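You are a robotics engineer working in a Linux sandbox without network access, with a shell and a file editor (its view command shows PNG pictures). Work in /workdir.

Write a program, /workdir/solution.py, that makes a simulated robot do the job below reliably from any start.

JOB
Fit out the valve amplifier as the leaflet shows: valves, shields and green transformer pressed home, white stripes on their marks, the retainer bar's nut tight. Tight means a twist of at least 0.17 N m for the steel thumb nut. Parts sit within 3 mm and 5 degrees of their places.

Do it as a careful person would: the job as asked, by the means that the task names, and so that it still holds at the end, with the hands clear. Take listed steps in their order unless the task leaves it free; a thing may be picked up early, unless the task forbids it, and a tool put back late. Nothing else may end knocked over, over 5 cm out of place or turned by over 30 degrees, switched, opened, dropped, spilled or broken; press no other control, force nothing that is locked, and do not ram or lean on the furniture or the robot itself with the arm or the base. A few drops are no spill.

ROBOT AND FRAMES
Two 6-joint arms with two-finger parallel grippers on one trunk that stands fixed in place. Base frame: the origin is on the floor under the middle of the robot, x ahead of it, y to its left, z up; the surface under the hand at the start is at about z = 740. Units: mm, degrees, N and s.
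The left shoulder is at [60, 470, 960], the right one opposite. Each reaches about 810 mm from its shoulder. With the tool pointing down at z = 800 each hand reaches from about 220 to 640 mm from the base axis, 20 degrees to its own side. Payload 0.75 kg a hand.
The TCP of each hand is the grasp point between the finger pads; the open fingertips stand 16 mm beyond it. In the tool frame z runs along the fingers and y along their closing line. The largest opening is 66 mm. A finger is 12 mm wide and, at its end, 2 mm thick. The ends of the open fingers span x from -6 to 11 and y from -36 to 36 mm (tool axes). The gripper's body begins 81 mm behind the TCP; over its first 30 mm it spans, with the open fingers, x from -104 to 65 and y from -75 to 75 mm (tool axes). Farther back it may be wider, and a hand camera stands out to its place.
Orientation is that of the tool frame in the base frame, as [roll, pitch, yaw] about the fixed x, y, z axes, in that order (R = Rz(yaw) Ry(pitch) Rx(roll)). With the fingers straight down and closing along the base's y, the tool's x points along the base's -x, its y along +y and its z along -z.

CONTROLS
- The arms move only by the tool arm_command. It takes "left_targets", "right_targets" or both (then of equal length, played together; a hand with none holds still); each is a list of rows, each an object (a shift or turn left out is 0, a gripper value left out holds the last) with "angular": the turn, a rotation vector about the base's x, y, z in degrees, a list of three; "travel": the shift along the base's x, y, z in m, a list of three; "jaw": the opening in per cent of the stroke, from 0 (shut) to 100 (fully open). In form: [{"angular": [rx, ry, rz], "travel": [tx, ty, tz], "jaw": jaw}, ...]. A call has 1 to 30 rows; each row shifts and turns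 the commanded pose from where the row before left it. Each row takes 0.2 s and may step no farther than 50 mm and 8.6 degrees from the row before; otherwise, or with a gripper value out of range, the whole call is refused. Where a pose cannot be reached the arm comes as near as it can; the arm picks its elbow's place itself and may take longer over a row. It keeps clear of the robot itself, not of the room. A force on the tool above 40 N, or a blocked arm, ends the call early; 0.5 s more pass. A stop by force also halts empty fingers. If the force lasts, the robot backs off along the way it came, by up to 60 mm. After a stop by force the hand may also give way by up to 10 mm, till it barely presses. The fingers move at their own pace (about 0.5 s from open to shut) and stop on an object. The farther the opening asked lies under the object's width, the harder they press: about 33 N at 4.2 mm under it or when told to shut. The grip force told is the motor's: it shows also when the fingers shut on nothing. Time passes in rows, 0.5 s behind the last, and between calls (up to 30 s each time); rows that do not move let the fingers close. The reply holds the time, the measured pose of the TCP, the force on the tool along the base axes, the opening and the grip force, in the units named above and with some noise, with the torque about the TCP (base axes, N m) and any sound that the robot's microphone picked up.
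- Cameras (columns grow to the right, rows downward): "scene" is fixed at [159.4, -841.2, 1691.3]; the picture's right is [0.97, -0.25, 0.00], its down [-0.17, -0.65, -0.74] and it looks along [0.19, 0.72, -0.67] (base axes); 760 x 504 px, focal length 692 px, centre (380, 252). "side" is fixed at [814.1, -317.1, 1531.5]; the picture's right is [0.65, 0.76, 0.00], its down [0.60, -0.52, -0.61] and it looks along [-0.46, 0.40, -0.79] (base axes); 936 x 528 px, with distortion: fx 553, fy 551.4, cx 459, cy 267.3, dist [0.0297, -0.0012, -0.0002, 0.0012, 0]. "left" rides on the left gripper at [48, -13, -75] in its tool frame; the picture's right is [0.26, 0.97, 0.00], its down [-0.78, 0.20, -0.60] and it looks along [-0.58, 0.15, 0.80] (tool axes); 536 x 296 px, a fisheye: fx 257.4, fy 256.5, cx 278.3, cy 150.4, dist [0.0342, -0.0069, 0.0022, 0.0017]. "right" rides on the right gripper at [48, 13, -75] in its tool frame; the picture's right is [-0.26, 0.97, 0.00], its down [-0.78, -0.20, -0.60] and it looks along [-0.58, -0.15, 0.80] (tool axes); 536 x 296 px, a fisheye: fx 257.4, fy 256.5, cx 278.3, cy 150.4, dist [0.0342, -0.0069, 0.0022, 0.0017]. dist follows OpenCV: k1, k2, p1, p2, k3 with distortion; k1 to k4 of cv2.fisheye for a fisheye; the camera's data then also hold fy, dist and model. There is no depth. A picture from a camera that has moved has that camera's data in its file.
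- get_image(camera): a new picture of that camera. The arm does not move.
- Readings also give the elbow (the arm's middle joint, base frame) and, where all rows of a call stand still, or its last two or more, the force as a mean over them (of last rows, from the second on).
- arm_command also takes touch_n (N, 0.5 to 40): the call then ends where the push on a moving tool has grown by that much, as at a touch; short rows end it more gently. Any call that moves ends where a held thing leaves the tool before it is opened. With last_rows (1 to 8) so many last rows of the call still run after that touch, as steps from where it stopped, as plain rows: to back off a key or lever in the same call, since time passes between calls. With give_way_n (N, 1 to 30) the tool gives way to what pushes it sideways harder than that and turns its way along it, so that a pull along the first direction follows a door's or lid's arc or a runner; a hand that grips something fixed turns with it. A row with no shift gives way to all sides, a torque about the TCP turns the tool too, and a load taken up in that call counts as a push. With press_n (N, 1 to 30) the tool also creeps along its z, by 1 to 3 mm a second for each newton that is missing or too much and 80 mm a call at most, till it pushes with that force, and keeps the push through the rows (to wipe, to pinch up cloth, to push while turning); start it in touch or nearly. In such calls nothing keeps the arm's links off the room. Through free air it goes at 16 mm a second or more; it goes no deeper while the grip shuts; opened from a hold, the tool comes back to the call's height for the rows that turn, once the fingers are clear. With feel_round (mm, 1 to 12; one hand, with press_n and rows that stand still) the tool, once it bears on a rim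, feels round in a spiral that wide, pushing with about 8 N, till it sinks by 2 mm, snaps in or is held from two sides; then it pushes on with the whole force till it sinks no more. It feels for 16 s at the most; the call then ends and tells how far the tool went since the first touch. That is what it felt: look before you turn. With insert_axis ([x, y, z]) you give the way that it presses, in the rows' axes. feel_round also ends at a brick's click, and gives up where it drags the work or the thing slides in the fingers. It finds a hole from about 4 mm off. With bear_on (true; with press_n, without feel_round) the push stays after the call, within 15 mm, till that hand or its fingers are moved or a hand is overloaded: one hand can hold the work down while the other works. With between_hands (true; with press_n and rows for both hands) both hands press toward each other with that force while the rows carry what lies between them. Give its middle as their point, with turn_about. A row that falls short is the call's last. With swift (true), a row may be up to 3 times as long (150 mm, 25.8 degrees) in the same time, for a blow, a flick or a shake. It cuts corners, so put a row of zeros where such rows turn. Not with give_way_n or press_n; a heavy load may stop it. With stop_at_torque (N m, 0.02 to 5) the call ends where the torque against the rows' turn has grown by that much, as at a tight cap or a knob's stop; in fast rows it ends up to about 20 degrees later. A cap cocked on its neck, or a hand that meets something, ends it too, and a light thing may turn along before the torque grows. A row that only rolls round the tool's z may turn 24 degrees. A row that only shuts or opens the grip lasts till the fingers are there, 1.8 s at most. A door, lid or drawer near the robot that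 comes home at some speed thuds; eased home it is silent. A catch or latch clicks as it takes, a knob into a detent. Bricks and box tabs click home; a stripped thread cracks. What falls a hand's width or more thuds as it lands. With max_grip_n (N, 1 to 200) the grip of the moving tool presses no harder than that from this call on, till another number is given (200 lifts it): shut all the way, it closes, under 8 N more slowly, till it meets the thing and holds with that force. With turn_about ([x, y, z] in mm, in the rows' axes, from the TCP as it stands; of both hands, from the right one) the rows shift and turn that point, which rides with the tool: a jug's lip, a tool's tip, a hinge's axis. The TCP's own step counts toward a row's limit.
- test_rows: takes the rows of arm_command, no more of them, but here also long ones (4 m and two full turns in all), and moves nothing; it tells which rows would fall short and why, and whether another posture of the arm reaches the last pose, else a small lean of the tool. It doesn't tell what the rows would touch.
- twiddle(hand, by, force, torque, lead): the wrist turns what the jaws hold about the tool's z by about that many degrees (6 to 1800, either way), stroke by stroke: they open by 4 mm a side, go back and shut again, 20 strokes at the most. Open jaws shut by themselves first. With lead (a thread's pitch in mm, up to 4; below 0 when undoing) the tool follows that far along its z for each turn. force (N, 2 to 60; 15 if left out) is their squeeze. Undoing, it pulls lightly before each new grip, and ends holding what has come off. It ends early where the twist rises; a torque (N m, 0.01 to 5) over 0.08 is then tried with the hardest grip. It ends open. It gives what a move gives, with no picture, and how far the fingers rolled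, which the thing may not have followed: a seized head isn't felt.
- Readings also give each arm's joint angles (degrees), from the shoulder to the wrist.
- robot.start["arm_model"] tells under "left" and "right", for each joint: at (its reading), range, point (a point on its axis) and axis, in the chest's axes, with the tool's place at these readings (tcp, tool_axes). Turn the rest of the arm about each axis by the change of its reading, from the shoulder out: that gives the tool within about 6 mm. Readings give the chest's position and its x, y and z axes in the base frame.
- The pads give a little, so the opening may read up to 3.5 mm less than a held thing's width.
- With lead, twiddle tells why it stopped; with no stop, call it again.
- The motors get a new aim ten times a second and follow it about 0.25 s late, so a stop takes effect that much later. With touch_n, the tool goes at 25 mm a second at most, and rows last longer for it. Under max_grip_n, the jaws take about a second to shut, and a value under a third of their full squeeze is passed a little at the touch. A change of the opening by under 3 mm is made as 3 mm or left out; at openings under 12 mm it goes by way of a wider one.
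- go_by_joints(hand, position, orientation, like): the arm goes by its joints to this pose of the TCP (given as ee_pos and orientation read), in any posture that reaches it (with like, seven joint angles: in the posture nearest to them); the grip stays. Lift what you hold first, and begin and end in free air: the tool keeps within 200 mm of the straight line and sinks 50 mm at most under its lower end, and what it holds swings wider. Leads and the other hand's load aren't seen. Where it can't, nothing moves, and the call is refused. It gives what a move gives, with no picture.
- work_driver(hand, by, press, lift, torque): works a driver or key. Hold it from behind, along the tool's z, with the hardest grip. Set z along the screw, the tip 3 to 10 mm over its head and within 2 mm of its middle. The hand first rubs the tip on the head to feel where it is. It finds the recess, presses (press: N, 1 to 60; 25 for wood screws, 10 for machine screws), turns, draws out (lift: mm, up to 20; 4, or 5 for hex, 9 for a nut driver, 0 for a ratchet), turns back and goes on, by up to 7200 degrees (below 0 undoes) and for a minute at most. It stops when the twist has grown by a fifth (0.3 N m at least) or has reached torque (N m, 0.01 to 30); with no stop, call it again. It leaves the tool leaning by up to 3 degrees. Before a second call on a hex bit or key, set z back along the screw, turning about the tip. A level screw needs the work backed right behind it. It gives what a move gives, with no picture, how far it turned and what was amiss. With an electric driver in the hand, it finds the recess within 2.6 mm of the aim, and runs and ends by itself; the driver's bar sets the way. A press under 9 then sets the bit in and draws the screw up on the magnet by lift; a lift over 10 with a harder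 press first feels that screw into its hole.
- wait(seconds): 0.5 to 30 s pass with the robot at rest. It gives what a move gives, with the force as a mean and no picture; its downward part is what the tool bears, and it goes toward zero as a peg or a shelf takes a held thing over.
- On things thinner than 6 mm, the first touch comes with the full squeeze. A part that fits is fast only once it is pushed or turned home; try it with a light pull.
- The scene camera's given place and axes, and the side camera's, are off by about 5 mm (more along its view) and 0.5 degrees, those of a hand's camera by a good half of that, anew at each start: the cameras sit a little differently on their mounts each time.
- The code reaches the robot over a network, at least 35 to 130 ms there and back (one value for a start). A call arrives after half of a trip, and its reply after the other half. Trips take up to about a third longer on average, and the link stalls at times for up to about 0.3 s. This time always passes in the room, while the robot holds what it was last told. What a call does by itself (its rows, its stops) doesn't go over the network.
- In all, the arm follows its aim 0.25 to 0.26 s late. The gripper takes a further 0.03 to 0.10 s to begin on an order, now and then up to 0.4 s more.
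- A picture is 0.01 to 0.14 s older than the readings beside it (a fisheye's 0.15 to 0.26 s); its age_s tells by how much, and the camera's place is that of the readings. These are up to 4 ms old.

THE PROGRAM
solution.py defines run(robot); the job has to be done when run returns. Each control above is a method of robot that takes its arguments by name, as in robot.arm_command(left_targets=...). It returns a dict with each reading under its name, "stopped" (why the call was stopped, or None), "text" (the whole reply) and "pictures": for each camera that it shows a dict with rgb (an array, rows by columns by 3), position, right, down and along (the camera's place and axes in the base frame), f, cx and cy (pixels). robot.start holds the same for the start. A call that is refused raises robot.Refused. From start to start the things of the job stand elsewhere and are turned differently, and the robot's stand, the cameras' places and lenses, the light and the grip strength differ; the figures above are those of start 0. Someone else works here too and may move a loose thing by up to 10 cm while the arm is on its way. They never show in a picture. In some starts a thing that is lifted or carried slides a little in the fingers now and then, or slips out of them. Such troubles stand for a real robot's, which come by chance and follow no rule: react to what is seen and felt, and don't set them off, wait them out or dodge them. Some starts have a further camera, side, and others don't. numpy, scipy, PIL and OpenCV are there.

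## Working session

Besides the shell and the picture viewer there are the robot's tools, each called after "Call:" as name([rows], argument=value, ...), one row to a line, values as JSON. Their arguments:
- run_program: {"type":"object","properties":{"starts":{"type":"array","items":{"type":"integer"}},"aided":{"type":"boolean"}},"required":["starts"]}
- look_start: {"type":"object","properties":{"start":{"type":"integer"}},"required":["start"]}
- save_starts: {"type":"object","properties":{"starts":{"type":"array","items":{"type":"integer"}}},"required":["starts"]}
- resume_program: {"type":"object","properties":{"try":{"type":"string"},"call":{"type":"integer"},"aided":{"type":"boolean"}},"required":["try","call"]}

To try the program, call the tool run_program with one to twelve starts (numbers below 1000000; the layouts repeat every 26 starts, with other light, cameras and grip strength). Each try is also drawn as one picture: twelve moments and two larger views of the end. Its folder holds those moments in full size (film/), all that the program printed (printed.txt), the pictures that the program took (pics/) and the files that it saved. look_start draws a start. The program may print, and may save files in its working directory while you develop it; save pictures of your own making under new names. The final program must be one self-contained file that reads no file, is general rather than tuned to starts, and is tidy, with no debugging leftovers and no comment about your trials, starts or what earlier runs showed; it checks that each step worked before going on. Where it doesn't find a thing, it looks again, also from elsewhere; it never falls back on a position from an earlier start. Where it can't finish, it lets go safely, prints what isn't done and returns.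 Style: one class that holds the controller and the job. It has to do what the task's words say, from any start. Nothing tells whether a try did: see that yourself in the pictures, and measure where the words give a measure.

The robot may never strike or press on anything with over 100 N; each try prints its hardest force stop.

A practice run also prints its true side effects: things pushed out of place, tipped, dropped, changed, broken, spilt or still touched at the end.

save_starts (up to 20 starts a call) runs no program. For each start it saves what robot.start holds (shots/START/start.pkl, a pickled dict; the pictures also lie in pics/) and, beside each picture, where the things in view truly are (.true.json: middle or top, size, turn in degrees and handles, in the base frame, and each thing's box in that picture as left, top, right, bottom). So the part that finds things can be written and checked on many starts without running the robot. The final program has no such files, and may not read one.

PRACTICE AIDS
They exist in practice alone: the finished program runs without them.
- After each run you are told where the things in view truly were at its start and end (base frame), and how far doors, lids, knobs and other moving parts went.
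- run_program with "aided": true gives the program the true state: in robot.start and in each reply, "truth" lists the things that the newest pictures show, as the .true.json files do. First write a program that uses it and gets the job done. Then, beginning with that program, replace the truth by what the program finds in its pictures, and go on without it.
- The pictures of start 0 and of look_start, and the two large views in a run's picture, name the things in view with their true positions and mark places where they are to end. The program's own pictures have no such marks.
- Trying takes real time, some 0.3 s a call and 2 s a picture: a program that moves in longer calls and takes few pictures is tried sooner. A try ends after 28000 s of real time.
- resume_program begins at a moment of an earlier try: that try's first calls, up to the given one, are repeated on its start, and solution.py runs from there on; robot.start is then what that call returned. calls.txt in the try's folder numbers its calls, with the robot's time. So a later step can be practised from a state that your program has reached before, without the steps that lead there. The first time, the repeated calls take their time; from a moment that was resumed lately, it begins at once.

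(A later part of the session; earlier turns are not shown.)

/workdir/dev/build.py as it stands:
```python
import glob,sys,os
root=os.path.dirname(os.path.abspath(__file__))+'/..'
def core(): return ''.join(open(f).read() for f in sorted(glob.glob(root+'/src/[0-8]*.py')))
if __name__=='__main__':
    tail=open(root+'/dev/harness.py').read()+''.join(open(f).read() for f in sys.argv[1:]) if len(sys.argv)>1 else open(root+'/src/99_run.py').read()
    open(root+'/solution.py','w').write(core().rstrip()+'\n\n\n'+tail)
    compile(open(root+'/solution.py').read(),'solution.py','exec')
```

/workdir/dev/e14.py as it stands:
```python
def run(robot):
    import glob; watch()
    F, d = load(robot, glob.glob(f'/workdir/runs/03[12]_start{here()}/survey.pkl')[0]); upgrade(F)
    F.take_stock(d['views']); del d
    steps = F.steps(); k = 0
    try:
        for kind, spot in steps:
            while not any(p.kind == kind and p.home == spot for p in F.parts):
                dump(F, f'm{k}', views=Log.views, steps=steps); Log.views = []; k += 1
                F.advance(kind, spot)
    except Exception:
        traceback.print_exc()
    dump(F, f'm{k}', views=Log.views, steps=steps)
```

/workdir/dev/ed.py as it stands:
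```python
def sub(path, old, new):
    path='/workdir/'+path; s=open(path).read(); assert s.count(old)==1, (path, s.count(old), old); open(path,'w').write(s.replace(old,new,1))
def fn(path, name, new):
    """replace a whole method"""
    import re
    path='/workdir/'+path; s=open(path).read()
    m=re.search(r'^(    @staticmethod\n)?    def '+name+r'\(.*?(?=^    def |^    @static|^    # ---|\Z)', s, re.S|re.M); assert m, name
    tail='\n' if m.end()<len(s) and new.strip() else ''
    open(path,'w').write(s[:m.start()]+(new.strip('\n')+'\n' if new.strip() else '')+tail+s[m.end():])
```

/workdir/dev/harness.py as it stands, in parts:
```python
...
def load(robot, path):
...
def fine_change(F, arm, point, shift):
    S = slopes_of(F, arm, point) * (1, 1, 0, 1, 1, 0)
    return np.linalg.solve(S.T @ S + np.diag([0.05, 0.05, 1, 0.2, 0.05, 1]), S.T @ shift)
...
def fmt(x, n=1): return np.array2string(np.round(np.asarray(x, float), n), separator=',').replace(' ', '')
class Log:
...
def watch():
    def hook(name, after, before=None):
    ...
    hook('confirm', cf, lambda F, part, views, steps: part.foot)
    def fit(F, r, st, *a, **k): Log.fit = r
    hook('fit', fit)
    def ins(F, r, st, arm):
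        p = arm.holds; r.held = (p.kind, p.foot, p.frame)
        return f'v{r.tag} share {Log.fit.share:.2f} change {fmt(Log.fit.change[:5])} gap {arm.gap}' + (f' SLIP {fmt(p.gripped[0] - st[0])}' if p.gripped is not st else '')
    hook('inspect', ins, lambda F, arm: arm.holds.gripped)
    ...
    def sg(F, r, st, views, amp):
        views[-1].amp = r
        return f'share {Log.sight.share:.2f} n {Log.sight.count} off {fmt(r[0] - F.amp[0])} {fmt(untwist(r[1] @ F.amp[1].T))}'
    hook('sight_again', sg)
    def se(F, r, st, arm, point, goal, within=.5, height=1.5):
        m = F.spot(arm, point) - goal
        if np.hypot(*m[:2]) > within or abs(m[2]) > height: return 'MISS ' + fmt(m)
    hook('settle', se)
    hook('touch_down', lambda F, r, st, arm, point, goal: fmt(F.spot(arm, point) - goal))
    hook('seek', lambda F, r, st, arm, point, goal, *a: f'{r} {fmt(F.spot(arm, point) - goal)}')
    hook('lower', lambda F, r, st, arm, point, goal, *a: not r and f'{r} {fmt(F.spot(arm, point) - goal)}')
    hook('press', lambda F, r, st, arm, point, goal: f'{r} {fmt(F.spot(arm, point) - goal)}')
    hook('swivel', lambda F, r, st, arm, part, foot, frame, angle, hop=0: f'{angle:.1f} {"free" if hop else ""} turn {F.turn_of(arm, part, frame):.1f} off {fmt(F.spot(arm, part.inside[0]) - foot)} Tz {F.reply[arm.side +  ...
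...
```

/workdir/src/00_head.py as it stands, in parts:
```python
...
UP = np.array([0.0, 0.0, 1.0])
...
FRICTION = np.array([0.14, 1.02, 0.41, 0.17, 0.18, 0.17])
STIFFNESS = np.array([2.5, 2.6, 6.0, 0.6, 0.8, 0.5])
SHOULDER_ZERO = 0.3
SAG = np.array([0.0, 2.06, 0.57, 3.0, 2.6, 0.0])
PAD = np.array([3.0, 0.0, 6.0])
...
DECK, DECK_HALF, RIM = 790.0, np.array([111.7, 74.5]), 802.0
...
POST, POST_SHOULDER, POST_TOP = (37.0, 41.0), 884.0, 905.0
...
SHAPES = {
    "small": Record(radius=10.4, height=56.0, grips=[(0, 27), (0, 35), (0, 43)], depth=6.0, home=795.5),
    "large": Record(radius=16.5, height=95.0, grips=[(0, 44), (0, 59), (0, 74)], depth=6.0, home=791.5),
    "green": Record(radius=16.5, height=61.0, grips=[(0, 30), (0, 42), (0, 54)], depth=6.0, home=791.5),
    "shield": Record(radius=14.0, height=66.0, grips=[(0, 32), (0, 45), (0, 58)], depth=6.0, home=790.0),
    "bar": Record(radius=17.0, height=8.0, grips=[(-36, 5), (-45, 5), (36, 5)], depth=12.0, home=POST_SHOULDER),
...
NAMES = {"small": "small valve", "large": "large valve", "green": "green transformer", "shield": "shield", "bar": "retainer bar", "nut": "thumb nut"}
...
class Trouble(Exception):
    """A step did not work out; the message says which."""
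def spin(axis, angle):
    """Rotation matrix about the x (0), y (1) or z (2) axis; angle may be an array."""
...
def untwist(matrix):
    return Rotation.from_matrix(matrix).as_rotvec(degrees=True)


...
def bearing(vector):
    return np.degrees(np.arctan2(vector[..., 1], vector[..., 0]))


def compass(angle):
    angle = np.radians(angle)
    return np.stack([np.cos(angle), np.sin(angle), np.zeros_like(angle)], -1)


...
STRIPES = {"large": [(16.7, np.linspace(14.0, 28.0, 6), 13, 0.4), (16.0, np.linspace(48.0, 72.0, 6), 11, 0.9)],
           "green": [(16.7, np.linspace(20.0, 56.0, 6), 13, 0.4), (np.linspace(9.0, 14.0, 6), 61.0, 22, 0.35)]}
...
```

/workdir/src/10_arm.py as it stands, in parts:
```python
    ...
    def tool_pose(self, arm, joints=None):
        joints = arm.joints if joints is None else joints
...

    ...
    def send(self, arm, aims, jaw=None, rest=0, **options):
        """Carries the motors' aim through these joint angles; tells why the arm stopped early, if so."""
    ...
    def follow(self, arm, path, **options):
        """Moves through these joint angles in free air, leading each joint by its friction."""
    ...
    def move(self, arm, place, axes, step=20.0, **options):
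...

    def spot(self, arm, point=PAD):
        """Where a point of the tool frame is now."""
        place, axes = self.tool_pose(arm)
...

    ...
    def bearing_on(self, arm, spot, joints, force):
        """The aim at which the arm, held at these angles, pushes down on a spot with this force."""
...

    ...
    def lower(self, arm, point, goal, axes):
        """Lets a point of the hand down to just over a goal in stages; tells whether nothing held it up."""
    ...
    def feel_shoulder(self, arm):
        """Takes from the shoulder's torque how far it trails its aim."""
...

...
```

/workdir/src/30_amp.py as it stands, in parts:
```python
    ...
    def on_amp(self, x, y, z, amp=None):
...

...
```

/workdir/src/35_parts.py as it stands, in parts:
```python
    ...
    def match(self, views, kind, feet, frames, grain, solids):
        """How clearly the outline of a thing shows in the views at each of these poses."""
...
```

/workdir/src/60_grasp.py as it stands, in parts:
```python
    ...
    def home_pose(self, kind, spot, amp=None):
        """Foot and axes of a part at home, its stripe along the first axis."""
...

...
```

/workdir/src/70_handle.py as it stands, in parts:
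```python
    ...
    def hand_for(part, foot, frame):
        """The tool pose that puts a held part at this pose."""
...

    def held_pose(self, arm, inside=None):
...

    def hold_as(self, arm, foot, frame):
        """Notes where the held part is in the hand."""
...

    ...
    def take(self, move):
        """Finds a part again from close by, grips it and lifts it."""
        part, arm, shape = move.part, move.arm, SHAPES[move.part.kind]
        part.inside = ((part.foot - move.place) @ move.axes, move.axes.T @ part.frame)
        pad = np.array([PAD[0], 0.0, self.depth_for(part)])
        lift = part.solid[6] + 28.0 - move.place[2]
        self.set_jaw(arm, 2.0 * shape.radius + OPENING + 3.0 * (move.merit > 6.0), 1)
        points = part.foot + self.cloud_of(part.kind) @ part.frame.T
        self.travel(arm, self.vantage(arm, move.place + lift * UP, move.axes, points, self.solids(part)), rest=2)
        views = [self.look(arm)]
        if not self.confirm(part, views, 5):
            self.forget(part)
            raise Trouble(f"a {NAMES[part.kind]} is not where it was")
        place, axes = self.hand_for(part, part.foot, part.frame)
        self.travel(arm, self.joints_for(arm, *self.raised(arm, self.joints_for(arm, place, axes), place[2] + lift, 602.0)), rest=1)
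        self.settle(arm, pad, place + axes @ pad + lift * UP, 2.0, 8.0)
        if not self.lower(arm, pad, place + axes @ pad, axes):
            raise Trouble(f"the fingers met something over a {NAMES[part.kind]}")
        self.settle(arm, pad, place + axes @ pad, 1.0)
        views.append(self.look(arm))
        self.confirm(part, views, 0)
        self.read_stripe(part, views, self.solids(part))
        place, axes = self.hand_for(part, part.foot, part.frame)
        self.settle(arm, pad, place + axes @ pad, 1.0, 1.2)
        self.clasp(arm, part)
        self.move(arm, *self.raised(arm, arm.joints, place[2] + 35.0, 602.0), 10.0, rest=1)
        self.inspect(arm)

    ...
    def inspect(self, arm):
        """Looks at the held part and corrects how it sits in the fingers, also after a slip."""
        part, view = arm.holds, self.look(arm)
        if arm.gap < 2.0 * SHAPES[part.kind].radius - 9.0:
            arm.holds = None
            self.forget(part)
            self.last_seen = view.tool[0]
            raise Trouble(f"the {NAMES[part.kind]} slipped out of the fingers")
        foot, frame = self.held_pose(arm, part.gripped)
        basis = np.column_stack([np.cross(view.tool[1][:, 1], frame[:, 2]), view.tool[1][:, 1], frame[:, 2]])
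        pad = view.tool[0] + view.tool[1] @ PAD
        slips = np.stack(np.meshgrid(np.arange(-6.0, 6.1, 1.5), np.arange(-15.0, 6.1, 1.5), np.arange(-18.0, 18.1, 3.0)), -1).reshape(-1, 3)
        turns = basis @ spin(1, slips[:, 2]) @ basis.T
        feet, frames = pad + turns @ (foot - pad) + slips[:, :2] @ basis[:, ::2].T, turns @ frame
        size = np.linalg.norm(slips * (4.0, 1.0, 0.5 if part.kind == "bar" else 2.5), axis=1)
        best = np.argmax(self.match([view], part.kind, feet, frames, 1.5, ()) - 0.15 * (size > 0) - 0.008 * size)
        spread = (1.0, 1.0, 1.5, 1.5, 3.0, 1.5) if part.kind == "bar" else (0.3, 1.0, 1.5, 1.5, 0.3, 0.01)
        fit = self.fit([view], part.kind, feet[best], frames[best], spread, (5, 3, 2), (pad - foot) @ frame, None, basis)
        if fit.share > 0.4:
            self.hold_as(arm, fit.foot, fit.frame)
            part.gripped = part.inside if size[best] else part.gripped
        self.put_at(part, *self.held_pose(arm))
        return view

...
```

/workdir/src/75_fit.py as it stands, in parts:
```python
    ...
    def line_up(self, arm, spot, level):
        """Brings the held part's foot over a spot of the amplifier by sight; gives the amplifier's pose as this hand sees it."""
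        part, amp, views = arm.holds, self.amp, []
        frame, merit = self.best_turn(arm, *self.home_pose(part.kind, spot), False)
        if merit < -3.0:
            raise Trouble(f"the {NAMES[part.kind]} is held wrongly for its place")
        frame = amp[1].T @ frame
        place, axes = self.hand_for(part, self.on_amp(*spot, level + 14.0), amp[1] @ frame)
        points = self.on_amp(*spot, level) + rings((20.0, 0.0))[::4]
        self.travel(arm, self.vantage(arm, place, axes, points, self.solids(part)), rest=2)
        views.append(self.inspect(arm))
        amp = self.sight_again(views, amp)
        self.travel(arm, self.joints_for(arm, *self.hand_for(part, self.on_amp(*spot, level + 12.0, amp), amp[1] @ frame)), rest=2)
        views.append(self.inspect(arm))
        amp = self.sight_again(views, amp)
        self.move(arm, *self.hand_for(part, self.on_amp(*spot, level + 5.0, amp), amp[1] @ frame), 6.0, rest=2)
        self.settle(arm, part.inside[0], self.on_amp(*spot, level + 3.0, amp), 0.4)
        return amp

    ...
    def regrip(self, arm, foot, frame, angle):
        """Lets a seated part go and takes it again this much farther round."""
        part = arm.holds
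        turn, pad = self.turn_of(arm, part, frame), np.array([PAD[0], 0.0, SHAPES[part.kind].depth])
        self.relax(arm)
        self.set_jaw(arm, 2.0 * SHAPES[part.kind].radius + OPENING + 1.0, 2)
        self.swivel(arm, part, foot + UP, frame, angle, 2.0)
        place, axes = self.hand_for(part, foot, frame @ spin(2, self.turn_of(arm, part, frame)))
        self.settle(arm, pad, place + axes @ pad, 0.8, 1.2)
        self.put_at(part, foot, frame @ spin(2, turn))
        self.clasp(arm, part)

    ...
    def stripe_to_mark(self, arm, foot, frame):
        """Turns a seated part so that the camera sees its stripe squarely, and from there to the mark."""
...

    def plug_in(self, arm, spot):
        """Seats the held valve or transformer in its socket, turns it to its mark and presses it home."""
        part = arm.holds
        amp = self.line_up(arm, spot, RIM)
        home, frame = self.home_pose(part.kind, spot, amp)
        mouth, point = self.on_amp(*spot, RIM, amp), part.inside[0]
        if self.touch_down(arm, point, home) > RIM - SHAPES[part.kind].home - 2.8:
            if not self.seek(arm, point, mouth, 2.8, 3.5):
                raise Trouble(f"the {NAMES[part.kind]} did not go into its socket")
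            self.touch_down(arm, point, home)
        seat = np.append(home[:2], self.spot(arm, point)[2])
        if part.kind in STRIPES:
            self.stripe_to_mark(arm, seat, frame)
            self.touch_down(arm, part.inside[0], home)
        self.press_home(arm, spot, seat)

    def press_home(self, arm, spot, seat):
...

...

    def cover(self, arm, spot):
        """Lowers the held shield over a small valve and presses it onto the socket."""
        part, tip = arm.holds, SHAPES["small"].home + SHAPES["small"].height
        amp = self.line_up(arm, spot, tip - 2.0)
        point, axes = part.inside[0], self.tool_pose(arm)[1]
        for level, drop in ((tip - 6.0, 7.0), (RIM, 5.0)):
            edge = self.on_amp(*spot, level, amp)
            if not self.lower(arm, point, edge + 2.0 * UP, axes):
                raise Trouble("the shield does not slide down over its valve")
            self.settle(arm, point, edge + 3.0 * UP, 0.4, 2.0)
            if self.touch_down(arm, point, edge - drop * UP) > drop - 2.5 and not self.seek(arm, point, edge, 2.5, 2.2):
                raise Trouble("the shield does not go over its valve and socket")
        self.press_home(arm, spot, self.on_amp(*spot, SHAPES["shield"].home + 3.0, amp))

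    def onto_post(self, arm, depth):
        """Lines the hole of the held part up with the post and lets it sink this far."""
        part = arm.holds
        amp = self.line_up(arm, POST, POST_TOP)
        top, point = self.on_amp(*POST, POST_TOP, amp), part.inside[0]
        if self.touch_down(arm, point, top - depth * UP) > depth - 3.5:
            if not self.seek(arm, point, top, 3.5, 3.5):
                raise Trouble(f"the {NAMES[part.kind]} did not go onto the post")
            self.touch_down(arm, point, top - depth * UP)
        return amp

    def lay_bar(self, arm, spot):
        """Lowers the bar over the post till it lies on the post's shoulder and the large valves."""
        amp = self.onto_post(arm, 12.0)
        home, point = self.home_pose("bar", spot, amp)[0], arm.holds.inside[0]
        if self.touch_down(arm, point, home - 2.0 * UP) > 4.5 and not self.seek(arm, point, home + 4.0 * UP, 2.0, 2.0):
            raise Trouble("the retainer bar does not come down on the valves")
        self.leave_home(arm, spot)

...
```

```bash
cd /workdir; cat dev/e15.py; tail -60 runs/036_start0/printed.txt; cat dev/tr2.py; cat dev/ed.py; cat dev/lib.py
```

```text
def run(robot):
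    import glob
    F, d = load(robot, glob.glob(f'/workdir/runs/03[12]_start{here()}/survey.pkl')[0]); upgrade(F); F.parts = []; rng = np.random.default_rng(1)
    arm = F.arms['left']; pt = np.array([15, 0, 45.]); raw = []
    for (x, y, head, lean), runup, prof in [((420, 130, -40, 15), (.6, 1.2, 1.2), (1, 1, .5, 0)), ((420, 130, -40, 15), (.4, .9, .9), (1, .5, 0)), ((420, 130, -40, 15), (.6, 1.2, 1.2), (1, 0)),
                                ((500, 50, -90, 30), (.6, 1.2, 1.2), (1, 1, .5, 0)), ((500, 50, -90, 30), (.6, 1.2, 1.2), (1, .75, .5, .25, 0)), ((500, 50, -90, 30), (.6, 1.2, 1.2), (1, 0))]:
        A = attitude(head, lean); print('--', x, y, head, lean, runup, prof)
        for trial in range(3):
            G = np.array([x, y, 925.]) + rng.normal(0, 3, 3) * (1, 1, 0)
            F.follow(arm, F.swing(arm, F.joints_for(arm, G + (-30, 10, 30) - A @ pt, A)), rest=1)
            F.move(arm, G + 5 * UP - A @ pt, A, 10., rest=2); out = []
            ru = np.array([runup[0], 0, 0, runup[1], runup[2], 0])
            for it in range(6):
                h = F.spot(arm, pt); S = F.slopes(arm, h); miss = G - h; miss = miss - S[:, 1] * miss[2] / S[2, 1]; out.append(fmt(miss[:2]))
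                if it == 5: break
                fl = (S - np.outer(S[:, 1], S[2] / S[2, 1])) * (1, 0, 0, 1, 1, 0); ch = np.linalg.solve(fl.T @ fl + np.diag([.5, 1, 1, .2, .1, 1]), fl.T @ miss)
                aim = arm.aim + ch if it else np.where(ru > 0, arm.joints + FRICTION, arm.aim) + ch
                F.send(arm, [aim - ru * u for u in prof], rest=1)
            print('  ', *out, 'z %.1f' % (h - G)[2])
    for i in range(8):
        F.send(arm, [], rest=1); r = F.reply; print(r['left_joint angles'], r['left_ee_pos'], r['left_orientation'])
-- 420 130 -40 15 (0.6, 1.2, 1.2) (1, 1, 0.5, 0)
   [-0.2,-0.8] [-2.,0.5] [-0.1,-0.3] [-0.4,0.2] [-2.1,2.] [1.5,-1.2] z 5.6
   [2.6,1.] [-0.6,2.1] [0.2,-0.3] [-0.9,0.6] [-0.1,0.3] [0.5,0.2] z 3.7
   [1.2,-2.1] [0.7,-0.2] [-1.9,-0.5] [0.6,-0.4] [-1.4,0.8] [0.6,-0.2] z 5.0
-- 420 130 -40 15 (0.4, 0.9, 0.9) (1, 0.5, 0)
   [1.1,0.3] [-0.7,1.2] [0.7,1.5] [-2.,-0.9] [-0.4,0.4] [1.,-1.5] z 4.1
   [2.3,-0.2] [-0.2,2.2] [-0.9,1.3] [1.1,-1.3] [-0.5,0.5] [-0.5,1.] z 5.1
   [1.4,-0.4] [-0.6,1.4] [-0.6,0.3] [0.9,-0.7] [-0.8,0.7] [-0.9,0.4] z 3.0
-- 420 130 -40 15 (0.6, 1.2, 1.2) (1, 0)
   [2.5,-1.3] [-0.2,1.6] [-0.8,0.4] [0.3,-0.5] [-0.9,1.3] [0.8,-0.9] z 4.3
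   [2.1,-1.3] [-1.5,1.] [-0.6,1.] [-0.4,-0.5] [-0.5,-0.8] [-0.6,0.5] z 3.9
   [1.5,-0.4] [1.8,-1.4] [-0.9,1.9] [0.3,0.8] [-0.2,-0.] [0.5,-0.5] z 3.7
-- 500 50 -90 30 (0.6, 1.2, 1.2) (1, 1, 0.5, 0)
   [1.3,1.] [-0.7,0.9] [-0.1,-0.1] [0.2,-0.5] [-1.4,0.8] [0.6,0.8] z 5.2
   [1.,2.2] [-0.2,1.2] [2.1,-1.8] [-0.3,0.3] [-0.1,0.7] [0.6,-0.9] z 2.8
   [1.9,0.8] [0.2,1.2] [-2.3,1.7] [-0.2,-1.1] [1.7,-1.5] [0.,0.4] z 3.4
-- 500 50 -90 30 (0.6, 1.2, 1.2) (1, 0.75, 0.5, 0.25, 0)
   [1.1,-2.1] [-2.,0.4] [-0.4,0.6] [-1.5,-0.4] [0.1,-0.7] [1.1,1.] z 6.1
   [1.1,-0.3] [-2.6,1.8] [-0.9,0.8] [0.8,-0.9] [-1.4,0.8] [0.5,-0.4] z 5.7
   [0.5,1.4] [-0.2,0.6] [-0.7,0.1] [-0.8,0.1] [1.6,-0.6] [-2.1,0.8] z 4.8
-- 500 50 -90 30 (0.6, 1.2, 1.2) (1, 0)
   [1.,-0.2] [1.5,-2.] [-1.,1.5] [1.6,-1.2] [-2.,0.8] [1.,-0.1] z 7.2
   [-0.7,0.5] [-1.2,1.1] [0.1,0.1] [0.,0.5] [0.9,0.] [0.2,1.6] z 8.2
   [1.,-1.] [0.1,0.5] [-0.6,0.4] [-0.9,-0.3] [0.8,0.3] [-0.3,-0.2] z 7.7
[36.2, 39.5, 0.0, 51.1, 22.0, 71.9, -62.6] [499.6, 60.2, 973.5] [175.2, 27.5, 83.8]
[36.2, 39.5, 0.0, 51.2, 22.0, 71.8, -62.6] [499.8, 59.9, 973.3] [175.3, 27.5, 83.8]
[36.2, 39.5, 0.0, 51.2, 22.0, 71.8, -62.6] [499.7, 59.9, 973.1] [175.3, 27.5, 83.8]
[36.2, 39.5, 0.0, 51.2, 22.0, 71.8, -62.6] [499.6, 59.9, 972.8] [175.3, 27.5, 83.8]
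[36.2, 39.5, 0.0, 51.3, 22.1, 71.8, -62.6] [499.3, 60.0, 972.6] [175.4, 27.5, 83.8]
[36.2, 39.5, 0.0, 51.3, 22.1, 71.8, -62.6] [499.2, 60.1, 972.4] [175.4, 27.4, 83.8]
[36.2, 39.5, 0.0, 51.3, 22.1, 71.8, -62.6] [499.2, 60.1, 972.3] [175.4, 27.4, 83.8]
[36.2, 39.5, 0.0, 51.3, 22.1, 71.8, -62.6] [499.1, 60.1, 972.1] [175.4, 27.4, 83.9]
from lib import *
F,d=get(glob.glob('/workdir/runs/'+sys.argv[1]+'.pkl')[0]); a,b=int(sys.argv[2]),int(sys.argv[3]); V=d['views']; arm=V[-1].arm; cmd=None
for n,name,kw,r in d['log']:
    if name!='arm_command' or n>b or n<a-1: continue
    F.take_readings(r); j=arm.joints.copy()
    if cmd is None: cmd=F.commanded(arm,j); j0=j; c0=F.inverse(arm,*cmd,j)[0]; continue
    for x in kw[arm.side+'_targets']: cmd=(cmd[0]+np.array(x['travel'])*1000,twist(x.get('angular',[0,0,0]))@cmd[1])
    c=F.inverse(arm,*cmd,j)[0]; f=lambda v:' '.join('%5.2f'%x for x in v)
    print(n,'cmd',f(c-c0),'| q',f(j-j0),'| tq/k',f(tq_of(F,arm)/STIFFNESS))
def sub(path, old, new):
    path='/workdir/'+path; s=open(path).read(); assert s.count(old)==1, (path, s.count(old), old); open(path,'w').write(s.replace(old,new,1))
def fn(path, name, new):
    """replace a whole method"""
    import re
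    path='/workdir/'+path; s=open(path).read()
    m=re.search(r'^(    @staticmethod\n)?    def '+name+r'\(.*?(?=^    def |^    @static|^    # ---|\Z)', s, re.S|re.M); assert m, name
    tail='\n' if m.end()<len(s) and new.strip() else ''
    open(path,'w').write(s[:m.start()]+(new.strip('\n')+'\n' if new.strip() else '')+tail+s[m.end():])
import sys,os,pickle,time,json,glob
sys.path.insert(0,os.path.dirname(os.path.abspath(__file__)))
import build
open('/tmp/core_%d.py'%os.getpid(),'w').write(build.core())
exec(compile(build.core(),'/tmp/core_%d.py'%os.getpid(),'exec'))
from mont import mont
np.set_printoptions(precision=2, suppress=True, linewidth=170)
class Fake:
    Refused=Exception
    def __init__(s,start): s.start=start
def things(s):
    th={}
    for f in glob.glob(f'/workdir/shots/{s%26}/pics/*.true.json'):
        for t in json.load(open(f))['things']: th[(t['name'],tuple(t['centre']))]=t
    return list(th.values())
def draw(view,pts,col=(0,255,255),im=None,k=3):
    if im is None: im=cv2.resize(np.clip(view.rgb,0,255).astype(np.uint8),None,fx=k,fy=k,interpolation=cv2.INTER_CUBIC)
    for p in np.reshape(pts,(-1,2)):
        if np.all(np.abs(p)<5000): cv2.circle(im,tuple(np.rint((p+.5)*k-.5).astype(int).tolist()),1,col,-1)
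    return im
exec(open(os.path.dirname(os.path.abspath(__file__))+'/harness.py').read())
def get(path):
    F,d=load(Fake({}),path); return F,d
def slab(views,O,U,W,ur,vr,res,grid=10,gamma=.65):
    uu,vv=np.meshgrid(np.arange(*ur,res),np.arange(vr[1],vr[0],-res)); P=np.array(O,float)+uu[...,None]*U+vv[...,None]*W; ims=[]
    for v in views:
        uv=Fitter.project(v,P).astype(np.float32); ims.append(cv2.remap(v.rgb,uv[...,0],uv[...,1],cv2.INTER_CUBIC))
    im=(255*np.clip(np.median(ims,0)/255,0,1)**gamma).astype(np.uint8).copy()
    if not grid: return im
    for g in range(int(np.ceil(ur[0]/grid))*grid,int(ur[1]),grid):
        x=int(round((g-ur[0])/res)); cv2.putText(im,str(g),(x-8,12),0,.3,(0,255,255))
        for g2 in range(int(np.ceil(vr[0]/grid))*grid,int(vr[1]),grid): cv2.circle(im,(x,int(round((vr[1]-g2)/res))),1,(0,255,255),-1)
    for g in range(int(np.ceil(vr[0]/grid))*grid,int(vr[1]),grid): cv2.putText(im,str(g),(1,int(round((vr[1]-g)/res))+3),0,.3,(0,255,255))
    return im
def sideview(v,P,w,zr,res,z0=740,**k):
    d=np.r_[P[:2],0]-v.place; U=unit(np.array([d[1],-d[0],0])); return slab([v],[P[0],P[1],z0],U,UP,(-w,w),zr,res,**k)
def save(im,path='/tmp/m.png'): cv2.imwrite(path,np.ascontiguousarray(im[...,::-1]))

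KIND={'large valve': 'large', 'small valve': 'small', 'green transformer': 'green', 'valve shield': 'shield', 'steel thumb nut': 'nut', 'retainer bar': 'bar', 'valve rack':'rack','wooden rest':'rest'}
SURV=sorted(glob.glob('/workdir/runs/03[12]_start*/survey.pkl'),key=lambda p:int(p.split('start')[1].split('/')[0]))
def sno(p): return int(p.split('start')[1].split('/')[0])
def truth_in(F,s):
    th=things(s); a=[t for t in th if t['name']=='valve amplifier'][0]; dy=wrap(bearing(F.amp[1][:,0])-a['yaw']); R=spin(2,dy*.5); out=[]
    for t in th:
        if t['name'] in KIND:
            c=F.on_amp(0,1,0)*(1,1,0)+R@(np.array(t['centre'],float)-[*a['centre'][:2],0]); out.append(Record(kind=KIND[t['name']],c=c,t=t))
    return out
def overlay(v,kind,foot,frame,k=4,pad=14,gamma=.7,pose=None):
    place=v.place
    E=Fitter.outline(kind,(place-foot)@frame); uv=np.vstack([Fitter.project(v,foot+p[x]@frame.T) for p,_,_,x in E])
    im=cv2.resize((255*np.clip(v.rgb/235,0,1)**gamma).astype(np.uint8),None,fx=k,fy=k,interpolation=cv2.INTER_CUBIC); draw(v,uv,(255,0,255),im,k)
    a=np.clip(uv.min(0)-pad,0,None).astype(int)*k; b=np.clip(uv.max(0)+pad,20,None).astype(int)*k
    return im[min(a[1],im.shape[0]-8):b[1],min(a[0],im.shape[1]-8):b[0]]
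def crops(F,V,c,n=5,half=55,size=260):
    c=np.array(c,float); L=[]
    for v in V:
        uv=F.project(v,c[None]); 
        if F.sample(F.layer(v,'open'),uv)[0]>.99: L.append((np.linalg.norm(c-v.place),v))
    out=[]
    for d,v in sorted(L,key=lambda e:e[0])[:n]:
        e=unit(c-v.place); U=unit(np.cross(e,[1,0,0.01])); W=np.cross(U,e)
        out.append(slab([Record(**{**v.__dict__,'rgb':v.rgb.astype(np.float32)})],c,U,W,(-half,half),(-half,half),2*half/size,grid=0,gamma=.75))
    return out
```

```bash
cd /workdir/dev; cat > /tmp/p1.py <<'EOF'
from ed import *
fn('src/10_arm.py','settle','''
    def settle(self, arm, point, goal, within=1.2, height=1.8):
        """Brings a point of the tool frame to rest near a goal in free air."""
        for attempt in range(5):
            place, axes = self.tool_pose(arm)
            miss = goal - place - axes @ point
            if np.hypot(*miss[:2]) < within + 0.2 * attempt and abs(miss[2]) < height + 0.2 * attempt:
                return
            if np.linalg.norm(miss) > 5.0:
                self.move(arm, place + miss, axes, 8.0, rest=2)
            else:
                self.follow(arm, [arm.joints + self.fine_change(arm, goal, miss * (0.8, 0.8, abs(miss[2]) > 0.7 * height))], rest=1)

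    def aim_over(self, arm, point, goal):
        """Brings a point to where the shoulder alone leads it down to a goal; as the joints stick, each try takes a run-up."""
        aim = np.where(RUN_UP > 0, arm.joints + FRICTION, arm.aim)
        for attempt in range(9):
            here = self.spot(arm, point)
            slopes = self.slopes(arm, here)
            level = np.eye(3) - np.outer(slopes[:, 1], UP) / slopes[2, 1]
            miss, slopes = level @ (goal - here), level @ slopes * (RUN_UP > 0)
            if np.linalg.norm(miss) < 0.6 + 0.07 * attempt:
                return
            change = np.linalg.solve(slopes.T @ slopes + np.diag([0.5, 1, 1, 0.2, 0.1, 1]), slopes.T @ miss)
            aim = aim + change * (0.5 if attempt else 0.8)
            self.send(arm, [aim - RUN_UP * share for share in (1.0, 0.5, 0.0)], rest=1)
''')
fn('src/10_arm.py','touch_down','''
    def touch_down(self, arm, point, goal, steer=True):
        """Lets a point of the hand sink toward a goal with a light push at most; gives the height that is left."""
        step = 4.0
        for _ in range(12):
            here = self.spot(arm, point)
            if here[2] < goal[2] + 0.5:
                break
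            self.feel_shoulder(arm)
            if steer:
                change = self.fine_change(arm, here, np.append(np.clip(goal - here, -1.5, 1.5)[:2], -step))
            else:
                change = np.eye(6)[1] * step / -self.slopes(arm, here)[2, 1]
            self.send(arm, [np.where(np.abs(change) > 0.02, arm.joints + change + np.sign(change) * FRICTION, arm.aim)], rest=2)
            if here[2] - self.spot(arm, point)[2] > 0.8:
                step = 4.0
            elif step > 4.0:
                break
            else:
                step = 8.0
        return self.spot(arm, point)[2] - goal[2]
''')
fn('src/10_arm.py','seek','''
    def seek(self, arm, point, goal, widest):
        """Slides a lightly pressed point round a goal in a widening spiral; tells whether it dropped."""
        here = self.spot(arm, point)
        base, bias = arm.joints + self.fine_change(arm, here, (goal - here) * (1, 1, 0) - 2.0 * UP), np.zeros(3)
        for first in range(1, int(10 * widest) - 8, 4):
            steps = np.arange(first, first + 4.0)
            spots = (0.8 + 0.1 * steps)[:, None] * compass(30.0 * steps)
            changes = [self.fine_change(arm, here, spot + bias) for spot in spots]
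            self.send(arm, [self.bearing_on(arm, here, base + change + 0.8 * np.sign(change) * FRICTION * (1, 0, 0, 1, 1, 0), 2.0) for change in changes])
            if self.spot(arm, point)[2] < here[2] - 2.0:
                return True
            bias = np.clip(bias + 0.4 * (goal + spots[-1] - self.spot(arm, point)) * (1, 1, 0), -3.0, 3.0)
        return False

    def land(self, arm, point, mouth, depth, widest=3.5):
        """Sets a point of the held part down at a mouth and feels for it; gives how far the point has sunk in."""
        self.aim_over(arm, point, mouth)
        self.touch_down(arm, point, mouth - 3.5 * UP, False)
        if self.spot(arm, point)[2] < mouth[2] - 3.0 or self.seek(arm, point, mouth, widest):
            self.touch_down(arm, point, np.append(self.spot(arm, point)[:2], mouth[2] - depth))
        return mouth[2] - self.spot(arm, point)[2]
''')
sub('src/00_head.py',"SHOULDER_ZERO = 0.3\n","RUN_UP = np.array([0.6, 0.0, 0.0, 1.2, 1.2, 0.0])\nSHOULDER_ZERO = 0.3\n")
sub('src/70_handle.py',"""        self.settle(arm, pad, place + axes @ pad, 1.0)
        views.append""","""        self.settle(arm, pad, place + axes @ pad, 1.5, 2.5)
        views.append""")
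sub('src/70_handle.py',"self.settle(arm, pad, place + axes @ pad, 1.0, 1.2)","self.settle(arm, pad, place + axes @ pad)")
sub('src/70_handle.py',"""        best = np.argmax(self.match([view], part.kind, feet, frames, 1.5, ()) - 0.15 * (size > 0) - 0.008 * size)
        spread = (1.0, 1.0, 1.5, 1.5, 3.0, 1.5) if part.kind == "bar" else (0.3, 1.0, 1.5, 1.5, 0.3, 0.01)
        fit = self.fit([view], part.kind, feet[best], frames[best], spread, (5, 3, 2), (pad - foot) @ frame, None, basis)
        if fit.share > 0.4:
            self.hold_as(arm, fit.foot, fit.frame)
            part.gripped = part.inside if size[best] else part.gripped
""","""        best = np.argmax(self.match([view], part.kind, feet, frames, 1.5, ()) - 0.008 * size)
        spread = (1.0, 1.0, 1.5, 1.5, 3.0, 1.5) if part.kind == "bar" else (0.3, 1.0, 1.5, 1.5, 0.3, 0.01)
        slid, firm = (self.fit([view], part.kind, *pose, spread, (5, 3, 2), (pad - foot) @ frame, None, basis)
                      for pose in ((feet[best], frames[best]), (foot, frame)))
        fit = slid if slid.share > firm.share + 0.15 else firm
        if fit.share > 0.4:
            self.hold_as(arm, fit.foot, fit.frame)
            part.gripped = part.inside if fit is slid else part.gripped
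""")
sub('src/75_fit.py',"""        self.move(arm, *self.hand_for(part, self.on_amp(*spot, level + 5.0, amp), amp[1] @ frame), 6.0, rest=2)
        self.settle(arm, part.inside[0], self.on_amp(*spot, level + 3.0, amp), 0.4)
""","""        self.move(arm, *self.hand_for(part, self.on_amp(*spot, level + 6.0, amp), amp[1] @ frame), 6.0, rest=2)
        self.settle(arm, part.inside[0], self.on_amp(*spot, level + 6.0, amp), 4.0, 2.0)
""")
sub('src/75_fit.py',"level + 12.0, amp","level + 14.0, amp")
sub('src/75_fit.py',"self.settle(arm, pad, place + axes @ pad, 0.8, 1.2)","self.settle(arm, pad, place + axes @ pad)")
fn('src/75_fit.py','plug_in','''
    def plug_in(self, arm, spot):
        """Seats the held valve or transformer in its socket, turns it to its mark and presses it home."""
        part = arm.holds
        amp = self.line_up(arm, spot, RIM)
        home, frame = self.home_pose(part.kind, spot, amp)
        sunk = self.land(arm, part.inside[0], self.on_amp(*spot, RIM, amp), RIM - SHAPES[part.kind].home)
        if sunk < (1.5 if part.kind == "small" else 5.0):
            raise Trouble(f"the {NAMES[part.kind]} did not go into its socket")
        seat = self.spot(arm, part.inside[0])
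        if part.kind in STRIPES:
            self.stripe_to_mark(arm, seat, frame)
            self.touch_down(arm, part.inside[0], seat - 2.0 * UP)
        self.press_home(arm, spot, seat)
''')
fn('src/75_fit.py','cover','''
    def cover(self, arm, spot):
        """Lowers the held shield over a small valve and presses it onto the socket."""
        part, shoulder = arm.holds, SHAPES["small"].home + SHAPES["small"].height - 5.5
        amp = self.line_up(arm, spot, shoulder + 3.0)
        point, axes = part.inside[0], self.tool_pose(arm)[1]
        if self.land(arm, point, self.on_amp(*spot, shoulder, amp), 7.0, 2.5) < 4.5:
            raise Trouble("the shield does not go over its valve")
        rim = self.on_amp(*spot, RIM, amp)
        if not self.lower(arm, point, rim + 2.0 * UP, axes):
            raise Trouble("the shield does not slide down over its valve")
        self.settle(arm, point, rim + 3.5 * UP, 0.6, 2.5)
        if self.touch_down(arm, point, rim - 8.0 * UP) > 4.5 and not self.seek(arm, point, rim, 2.8):
            raise Trouble("the shield does not go over its socket")
        self.touch_down(arm, point, rim - 10.0 * UP)
        self.press_home(arm, spot, self.on_amp(*spot, SHAPES["shield"].home + 3.0, amp))
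''')
fn('src/75_fit.py','onto_post','''
    def onto_post(self, arm, depth):
        """Lines the hole of the held part up with the post and lets it sink this far."""
        part = arm.holds
        amp = self.line_up(arm, POST, POST_TOP)
        if self.land(arm, part.inside[0], self.on_amp(*POST, POST_TOP, amp), depth) < 3.5:
            raise Trouble(f"the {NAMES[part.kind]} did not go onto the post")
        return amp
''')
sub('src/75_fit.py',"not self.seek(arm, point, home + 4.0 * UP, 2.0, 2.0)","not self.seek(arm, point, home, 2.0)")
sub('dev/harness.py',"""        return f'share {Log.sight.share:.2f} n {Log.sight.count} off {fmt(r[0] - F.amp[0])} {fmt(untwist(r[1] @ F.amp[1].T))}'
""","""        return f'share {Log.sight.share:.2f} n {Log.sight.count} off {fmt(r[0] - F.amp[0])} {fmt(untwist(r[1] @ F.amp[1].T))}' + err(F, views[-1].arm, r)
    def err(F, arm, amp):
        p = arm.holds; T = F.robot.truth
        if not T or not p: return ''
        a = [t for t in T if t['name'] == 'valve amplifier']; foot, frame = F.held_pose(arm); c = foot + frame[:, 2] * SHAPES[p.kind].height / 2
        q = sorted([t for t in T if NAMES[p.kind].split()[0] in t['name']], key=lambda t: np.linalg.norm(t['centre'] - c))
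        if not a or not q: return ''
        a, q = a[0], q[0]; tr = spin(2, -a['yaw']) @ (np.array(q['centre']) - [*a['centre'][:2], DECK]) + (0, 1, 0); es = (c - amp[0]) @ amp[1]
        return f' | true-est (tool x,y,z) {fmt((amp[1] @ (tr - es)) @ spin(2, bearing(F.tool_pose(arm)[1][:, 1]) - 90))} tilt {q["tilt"]} est {fmt(np.degrees((amp[1].T @ frame)[:2, 2]))}'
""")
sub('dev/harness.py',"within=.5, height=1.5","within=1.2, height=1.8")
sub('dev/harness.py',"""    hook('touch_down', lambda F, r, st, arm, point, goal: fmt(F.spot(arm, point) - goal))
""","""    hook('touch_down', lambda F, r, st, arm, point, goal, *a: fmt(F.spot(arm, point) - goal))
    hook('aim_over', lambda F, r, st, arm, point, goal: fmt(F.spot(arm, point) - goal))
""")
sub('dev/harness.py',"""    def fit(F, r, st, *a, **k): Log.fit = r
""","""    def fit(F, r, st, *a, **k): Log.fit0 = getattr(Log, 'fit', r); Log.fit = r
""")
sub('dev/harness.py',"share {Log.fit.share:.2f} change","share {Log.fit.share:.2f}/{Log.fit0.share:.2f} change")
EOF
python3 /tmp/p1.py; cd ..; python3 dev/build.py dev/e14.py; python3 - <<'EOF'
import json,glob
t=json.load(open(glob.glob('/workdir/shots/0/pics/*scene.true.json')[0]))
for x in t['things']: print({k:v for k,v in x.items() if k!='box'})
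EOF
```

```text
{'name': 'valve amplifier', 'centre': [461.0, 57.0, 822.0], 'size': [224.0, 150.0, 165.0], 'yaw': -93.0, 'tilt': 0, 'foot_top_z': [740.0, 905.0]}
{'name': 'retainer bar', 'centre': [317.0, -125.0, 756.0], 'size': [112.0, 34.0, 8.0], 'yaw': -80.0, 'tilt': 0, 'foot_top_z': [752.0, 760.0]}
{'name': 'large valve', 'centre': [610.0, -66.0, 787.0], 'size': [33.0, 33.0, 95.0], 'yaw': -35.0, 'tilt': 0, 'foot_top_z': [740.0, 835.0]}
{'name': 'large valve', 'centre': [622.0, -154.0, 787.0], 'size': [33.0, 33.0, 95.0], 'yaw': 85.0, 'tilt': 0, 'foot_top_z': [740.0, 835.0]}
{'name': 'small valve', 'centre': [604.0, -13.0, 768.0], 'size': [21.0, 21.0, 56.0], 'yaw': -164.0, 'tilt': 0, 'foot_top_z': [740.0, 796.0]}
{'name': 'small valve', 'centre': [271.0, -24.0, 768.0], 'size': [21.0, 21.0, 56.0], 'yaw': -52.0, 'tilt': 0, 'foot_top_z': [740.0, 796.0]}
{'name': 'small valve', 'centre': [561.0, -206.0, 768.0], 'size': [21.0, 21.0, 56.0], 'yaw': 65.0, 'tilt': 0, 'foot_top_z': [740.0, 796.0]}
{'name': 'green transformer', 'centre': [393.0, -161.0, 781.0], 'size': [33.0, 33.0, 61.0], 'yaw': -65.0, 'tilt': 0, 'foot_top_z': [751.0, 812.0]}
{'name': 'valve shield', 'centre': [309.0, 85.0, 773.0], 'size': [28.0, 28.0, 66.0], 'yaw': 87.0, 'tilt': 0, 'foot_top_z': [740.0, 806.0]}
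{'name': 'valve shield', 'centre': [326.0, 140.0, 773.0], 'size': [28.0, 28.0, 66.0], 'yaw': -177.0, 'tilt': 0, 'foot_top_z': [740.0, 806.0]}
{'name': 'valve shield', 'centre': [342.0, 202.0, 773.0], 'size': [28.0, 28.0, 66.0], 'yaw': 31.0, 'tilt': 0, 'foot_top_z': [740.0, 806.0]}
{'name': 'steel thumb nut', 'centre': [263.0, 230.0, 747.0], 'size': [24.0, 24.0, 14.0], 'yaw': -92.0, 'tilt': 0, 'foot_top_z': [740.0, 754.0]}
{'name': 'orange block', 'centre': [410.0, 263.0, 765.0], 'size': [38.0, 38.0, 50.0], 'yaw': -94.0, 'tilt': 0, 'foot_top_z': [740.0, 790.0]}
{'name': 'short cream block', 'centre': [330.0, 263.0, 752.0], 'size': [38.0, 38.0, 25.0], 'yaw': -90.0, 'tilt': 0, 'foot_top_z': [740.0, 765.0]}
{'name': 'wooden rest', 'centre': [317.0, -125.0, 746.0], 'size': [48.0, 39.0, 12.0], 'yaw': 10.0, 'tilt': 0, 'foot_top_z': [740.0, 752.0]}
{'name': 'teal block', 'centre': [410.0, 337.0, 777.0], 'size': [38.0, 38.0, 75.0], 'yaw': -98.0, 'tilt': 0, 'foot_top_z': [740.0, 815.0]}Traceback (most recent call last):
  File "/tmp/p1.py", line 1, in <module>
    from ed import *
ModuleNotFoundError: No module named 'ed'
```

```bash
cd /workdir/dev; PYTHONPATH=. python3 /tmp/p1.py; cd ..; python3 dev/build.py dev/e14.py; cat runs/031_start0/calls.txt | tail -3
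```

```text
65 87.1 s arm_command
66 87.2 s get_image
67 91.0 s arm_command
```

Call:
resume_program(try="031_start0", call=67, aided=true)

```text
start 0: the program ran to its end; ended at 849 s after 478 calls; force stops 0; side effects: none; picture: runs/037_start0/film.png
truly, at the start (base frame, mm): valve amplifier middle [461.0, 57.0, 822.0], turned -93.0 degrees; retainer bar middle [317.0, -125.0, 756.0], turned -80.0 degrees; large valve middle [610.0, -66.0, 787.0], turned -35.0 degrees; large valve middle [622.0, -154.0, 787.0], turned 85.0 degrees; small valve middle [604.0, -13.0, 768.0], turned -164.0 degrees; small valve middle [271.0, -24.0, 768.0], turned -52.0 degrees; small valve middle [561.0, -206.0, 768.0], turned 65.0 degrees; green transformer middle [393.0, -161.0, 781.0], turned -65.0 degrees; valve shield middle [309.0, 85.0, 773.0], turned 87.0 degrees; valve shield middle [326.0, 140.0, 773.0], turned -177.0 degrees; valve shield middle [342.0, 202.0, 773.0], turned 31.0 degrees; steel thumb nut middle [263.0, 230.0, 747.0], turned -92.0 degrees; orange block middle [410.0, 263.0, 765.0], turned -94.0 degrees; short cream block middle [330.0, 263.0, 752.0], turned -90.0 degrees; wooden rest middle [317.0, -125.0, 746.0], turned 10.0 degrees; teal block middle [410.0, 337.0, 777.0], turned -98.0 degrees
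truly, at the end (base frame, mm): valve amplifier middle [461.0, 57.0, 822.0], turned -93.0 degrees; retainer bar middle [317.0, -125.0, 756.0], turned -80.0 degrees; large valve middle [497.0, -19.0, 840.0], turned -90.0 degrees; large valve middle [501.0, 55.0, 840.0], turned -94.0 degrees; small valve middle [417.0, 33.0, 824.0], turned 151.0 degrees; small valve middle [423.0, 137.0, 825.0], turned -12.0 degrees; small valve middle [420.0, 86.0, 824.0], turned 42.0 degrees; green transformer middle [415.0, -21.0, 824.0], turned -94.0 degrees; valve shield middle [423.0, 137.0, 824.0], turned 22.0 degrees; valve shield middle [420.0, 85.0, 824.0], turned 163.0 degrees; valve shield middle [417.0, 33.0, 823.0], turned 74.0 degrees; steel thumb nut middle [263.0, 230.0, 747.0], turned -92.0 degrees; wooden rest middle [317.0, -125.0, 746.0], turned 10.0 degrees; valve rack middle [469.0, -131.0, 751.0], turned -90.0 degrees; mixer faceplate middle [465.0, -325.0, 751.0], turned -88.0 degrees; short cream block middle [330.0, 263.0, 752.0], turned -90.0 degrees
nspect(1) v2 share 0.85/0.87 change [0.1,-0.7,1.1,0.3,0.1] gap 27.8
  #485 inspect(1) v3 share 0.75/0.74 change [0.,-0.6,0.9,0.1,0.2] gap 27.8
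  #485 sight_again(0) share 0.67 n 26 off [-0.4,1.,0.] [-0.1,-0.2,0.3] | true-est (tool x,y,z) [-3.3,-0.3,0.5] tilt 1 est [-0.1,0.3]
  #487 inspect(1) v4 share 0.85/0.85 change [-0.,-0.7,0.9,-0.1,0.3] gap 27.8
  #487 sight_again(0) share 0.76 n 66 off [-0.5,0.5,-0.3] [-0.1,-0.3,0.1] | true-est (tool x,y,z) [-2.7,-1.2,0.6] tilt 1 est [0.,0.5]
  #493 aim_over(5) [0.7,-0.7,6.5]
  #496 touch_down(3) [-1.4,-0.1,-2.7]
   HEARD 497 ['heard: pop']
  #497 touch_down(1) [-0.7,1.,-5.3]
   HEARD 498 ['heard: snap']
  #502 touch_down(3) [0.3,-0.4,-3.1]
  #502 touch_down(0) [0.3,-0.4,-1.1]
  #504 press(2) True [0.4,-0.7,-2.4]
dump m10 call 507 t 793.2
  #507 next_move(0) ==== shield (-78.0, -41.0): shield at [305.,83.,739.] left merit 9.4 lean 15 head 9 h 32 aside None t 793
  #510 confirm(0) v0 score 1.04 moved [1.8,1.1,-3.3] z 735.7 tilt [0.8,0.3]
  #516 confirm(0) v1 score 0.69 moved [0.,-0.1,-0.5] z 735.2 tilt [1.2,0.5]
  #520 inspect(1) v2 share 0.38/0.83 change [-0.,0.1,-0.5,1.4,-0.1] gap 27.8 SLIP [-0.7,0.4,-2.7]
  #522 inspect(1) v3 share 0.79/0.79 change [-0.1,-0.6,0.3,0.5,-0.1] gap 27.8
  #522 sight_again(0) share 0.63 n 26 off [0.1,0.2,-0.1] [0.,0.,0.2] | true-est (tool x,y,z) [-2.8,-0.6,1.] tilt 1 est [-0.1,-0.2]
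  #524 inspect(1) v4 share 0.77/0.77 change [-0.1,-0.6,0.2,0.7,-0.] gap 27.8
  #524 sight_again(0) share 0.60 n 35 off [0.2,0.4,0.4] [-0.2,-0.3,0.2] | true-est (tool x,y,z) [-2.9,-1.1,1.] tilt 1 est [0.3,-0.]
  #527 aim_over(2) [0.6,-1.5,6.9]
  #529 touch_down(2) [-1.3,0.4,0.1]
   HEARD 530 ['heard: pop']
  #530 touch_down(1) [-0.3,0.3,-4.7]
   HEARD 531 ['heard: snap']
   HEARD 534 ['heard: pop']
  #537 touch_down(3) [0.1,0.1,-1.7]
  #537 touch_down(0) [0.1,0.1,0.3]
  #539 press(2) True [-0.2,0.6,-1.2]
dump m11 call 542 t 843.8
  #542 next_move(0) ==== bar (37.0, 41.0): bar at [312.,-127.,750.] left merit 6.1 lean 30 head -80 h 10 aside None t 844
  #545 confirm(0) v0 score 0.12 moved [0.,0.,0.] z 749.9 tilt [-0.,-0.1]
Traceback (most recent call last):
  File "solution.py", line 1907, in run
    F.advance(kind, spot)
    ~~~~~~~~~^^^^^^^^^^^^
  File "solution.py", line 1662, in advance
    self.take(move)
    ~~~~~~~~~^^^^^^
  File "solution.py", line 1349, in take
    raise Trouble(f"a {NAMES[part.kind]} is not where it was")
<run_path>.Trouble: a retainer bar is not where it was
dump m12 call 545 t 848.7
```

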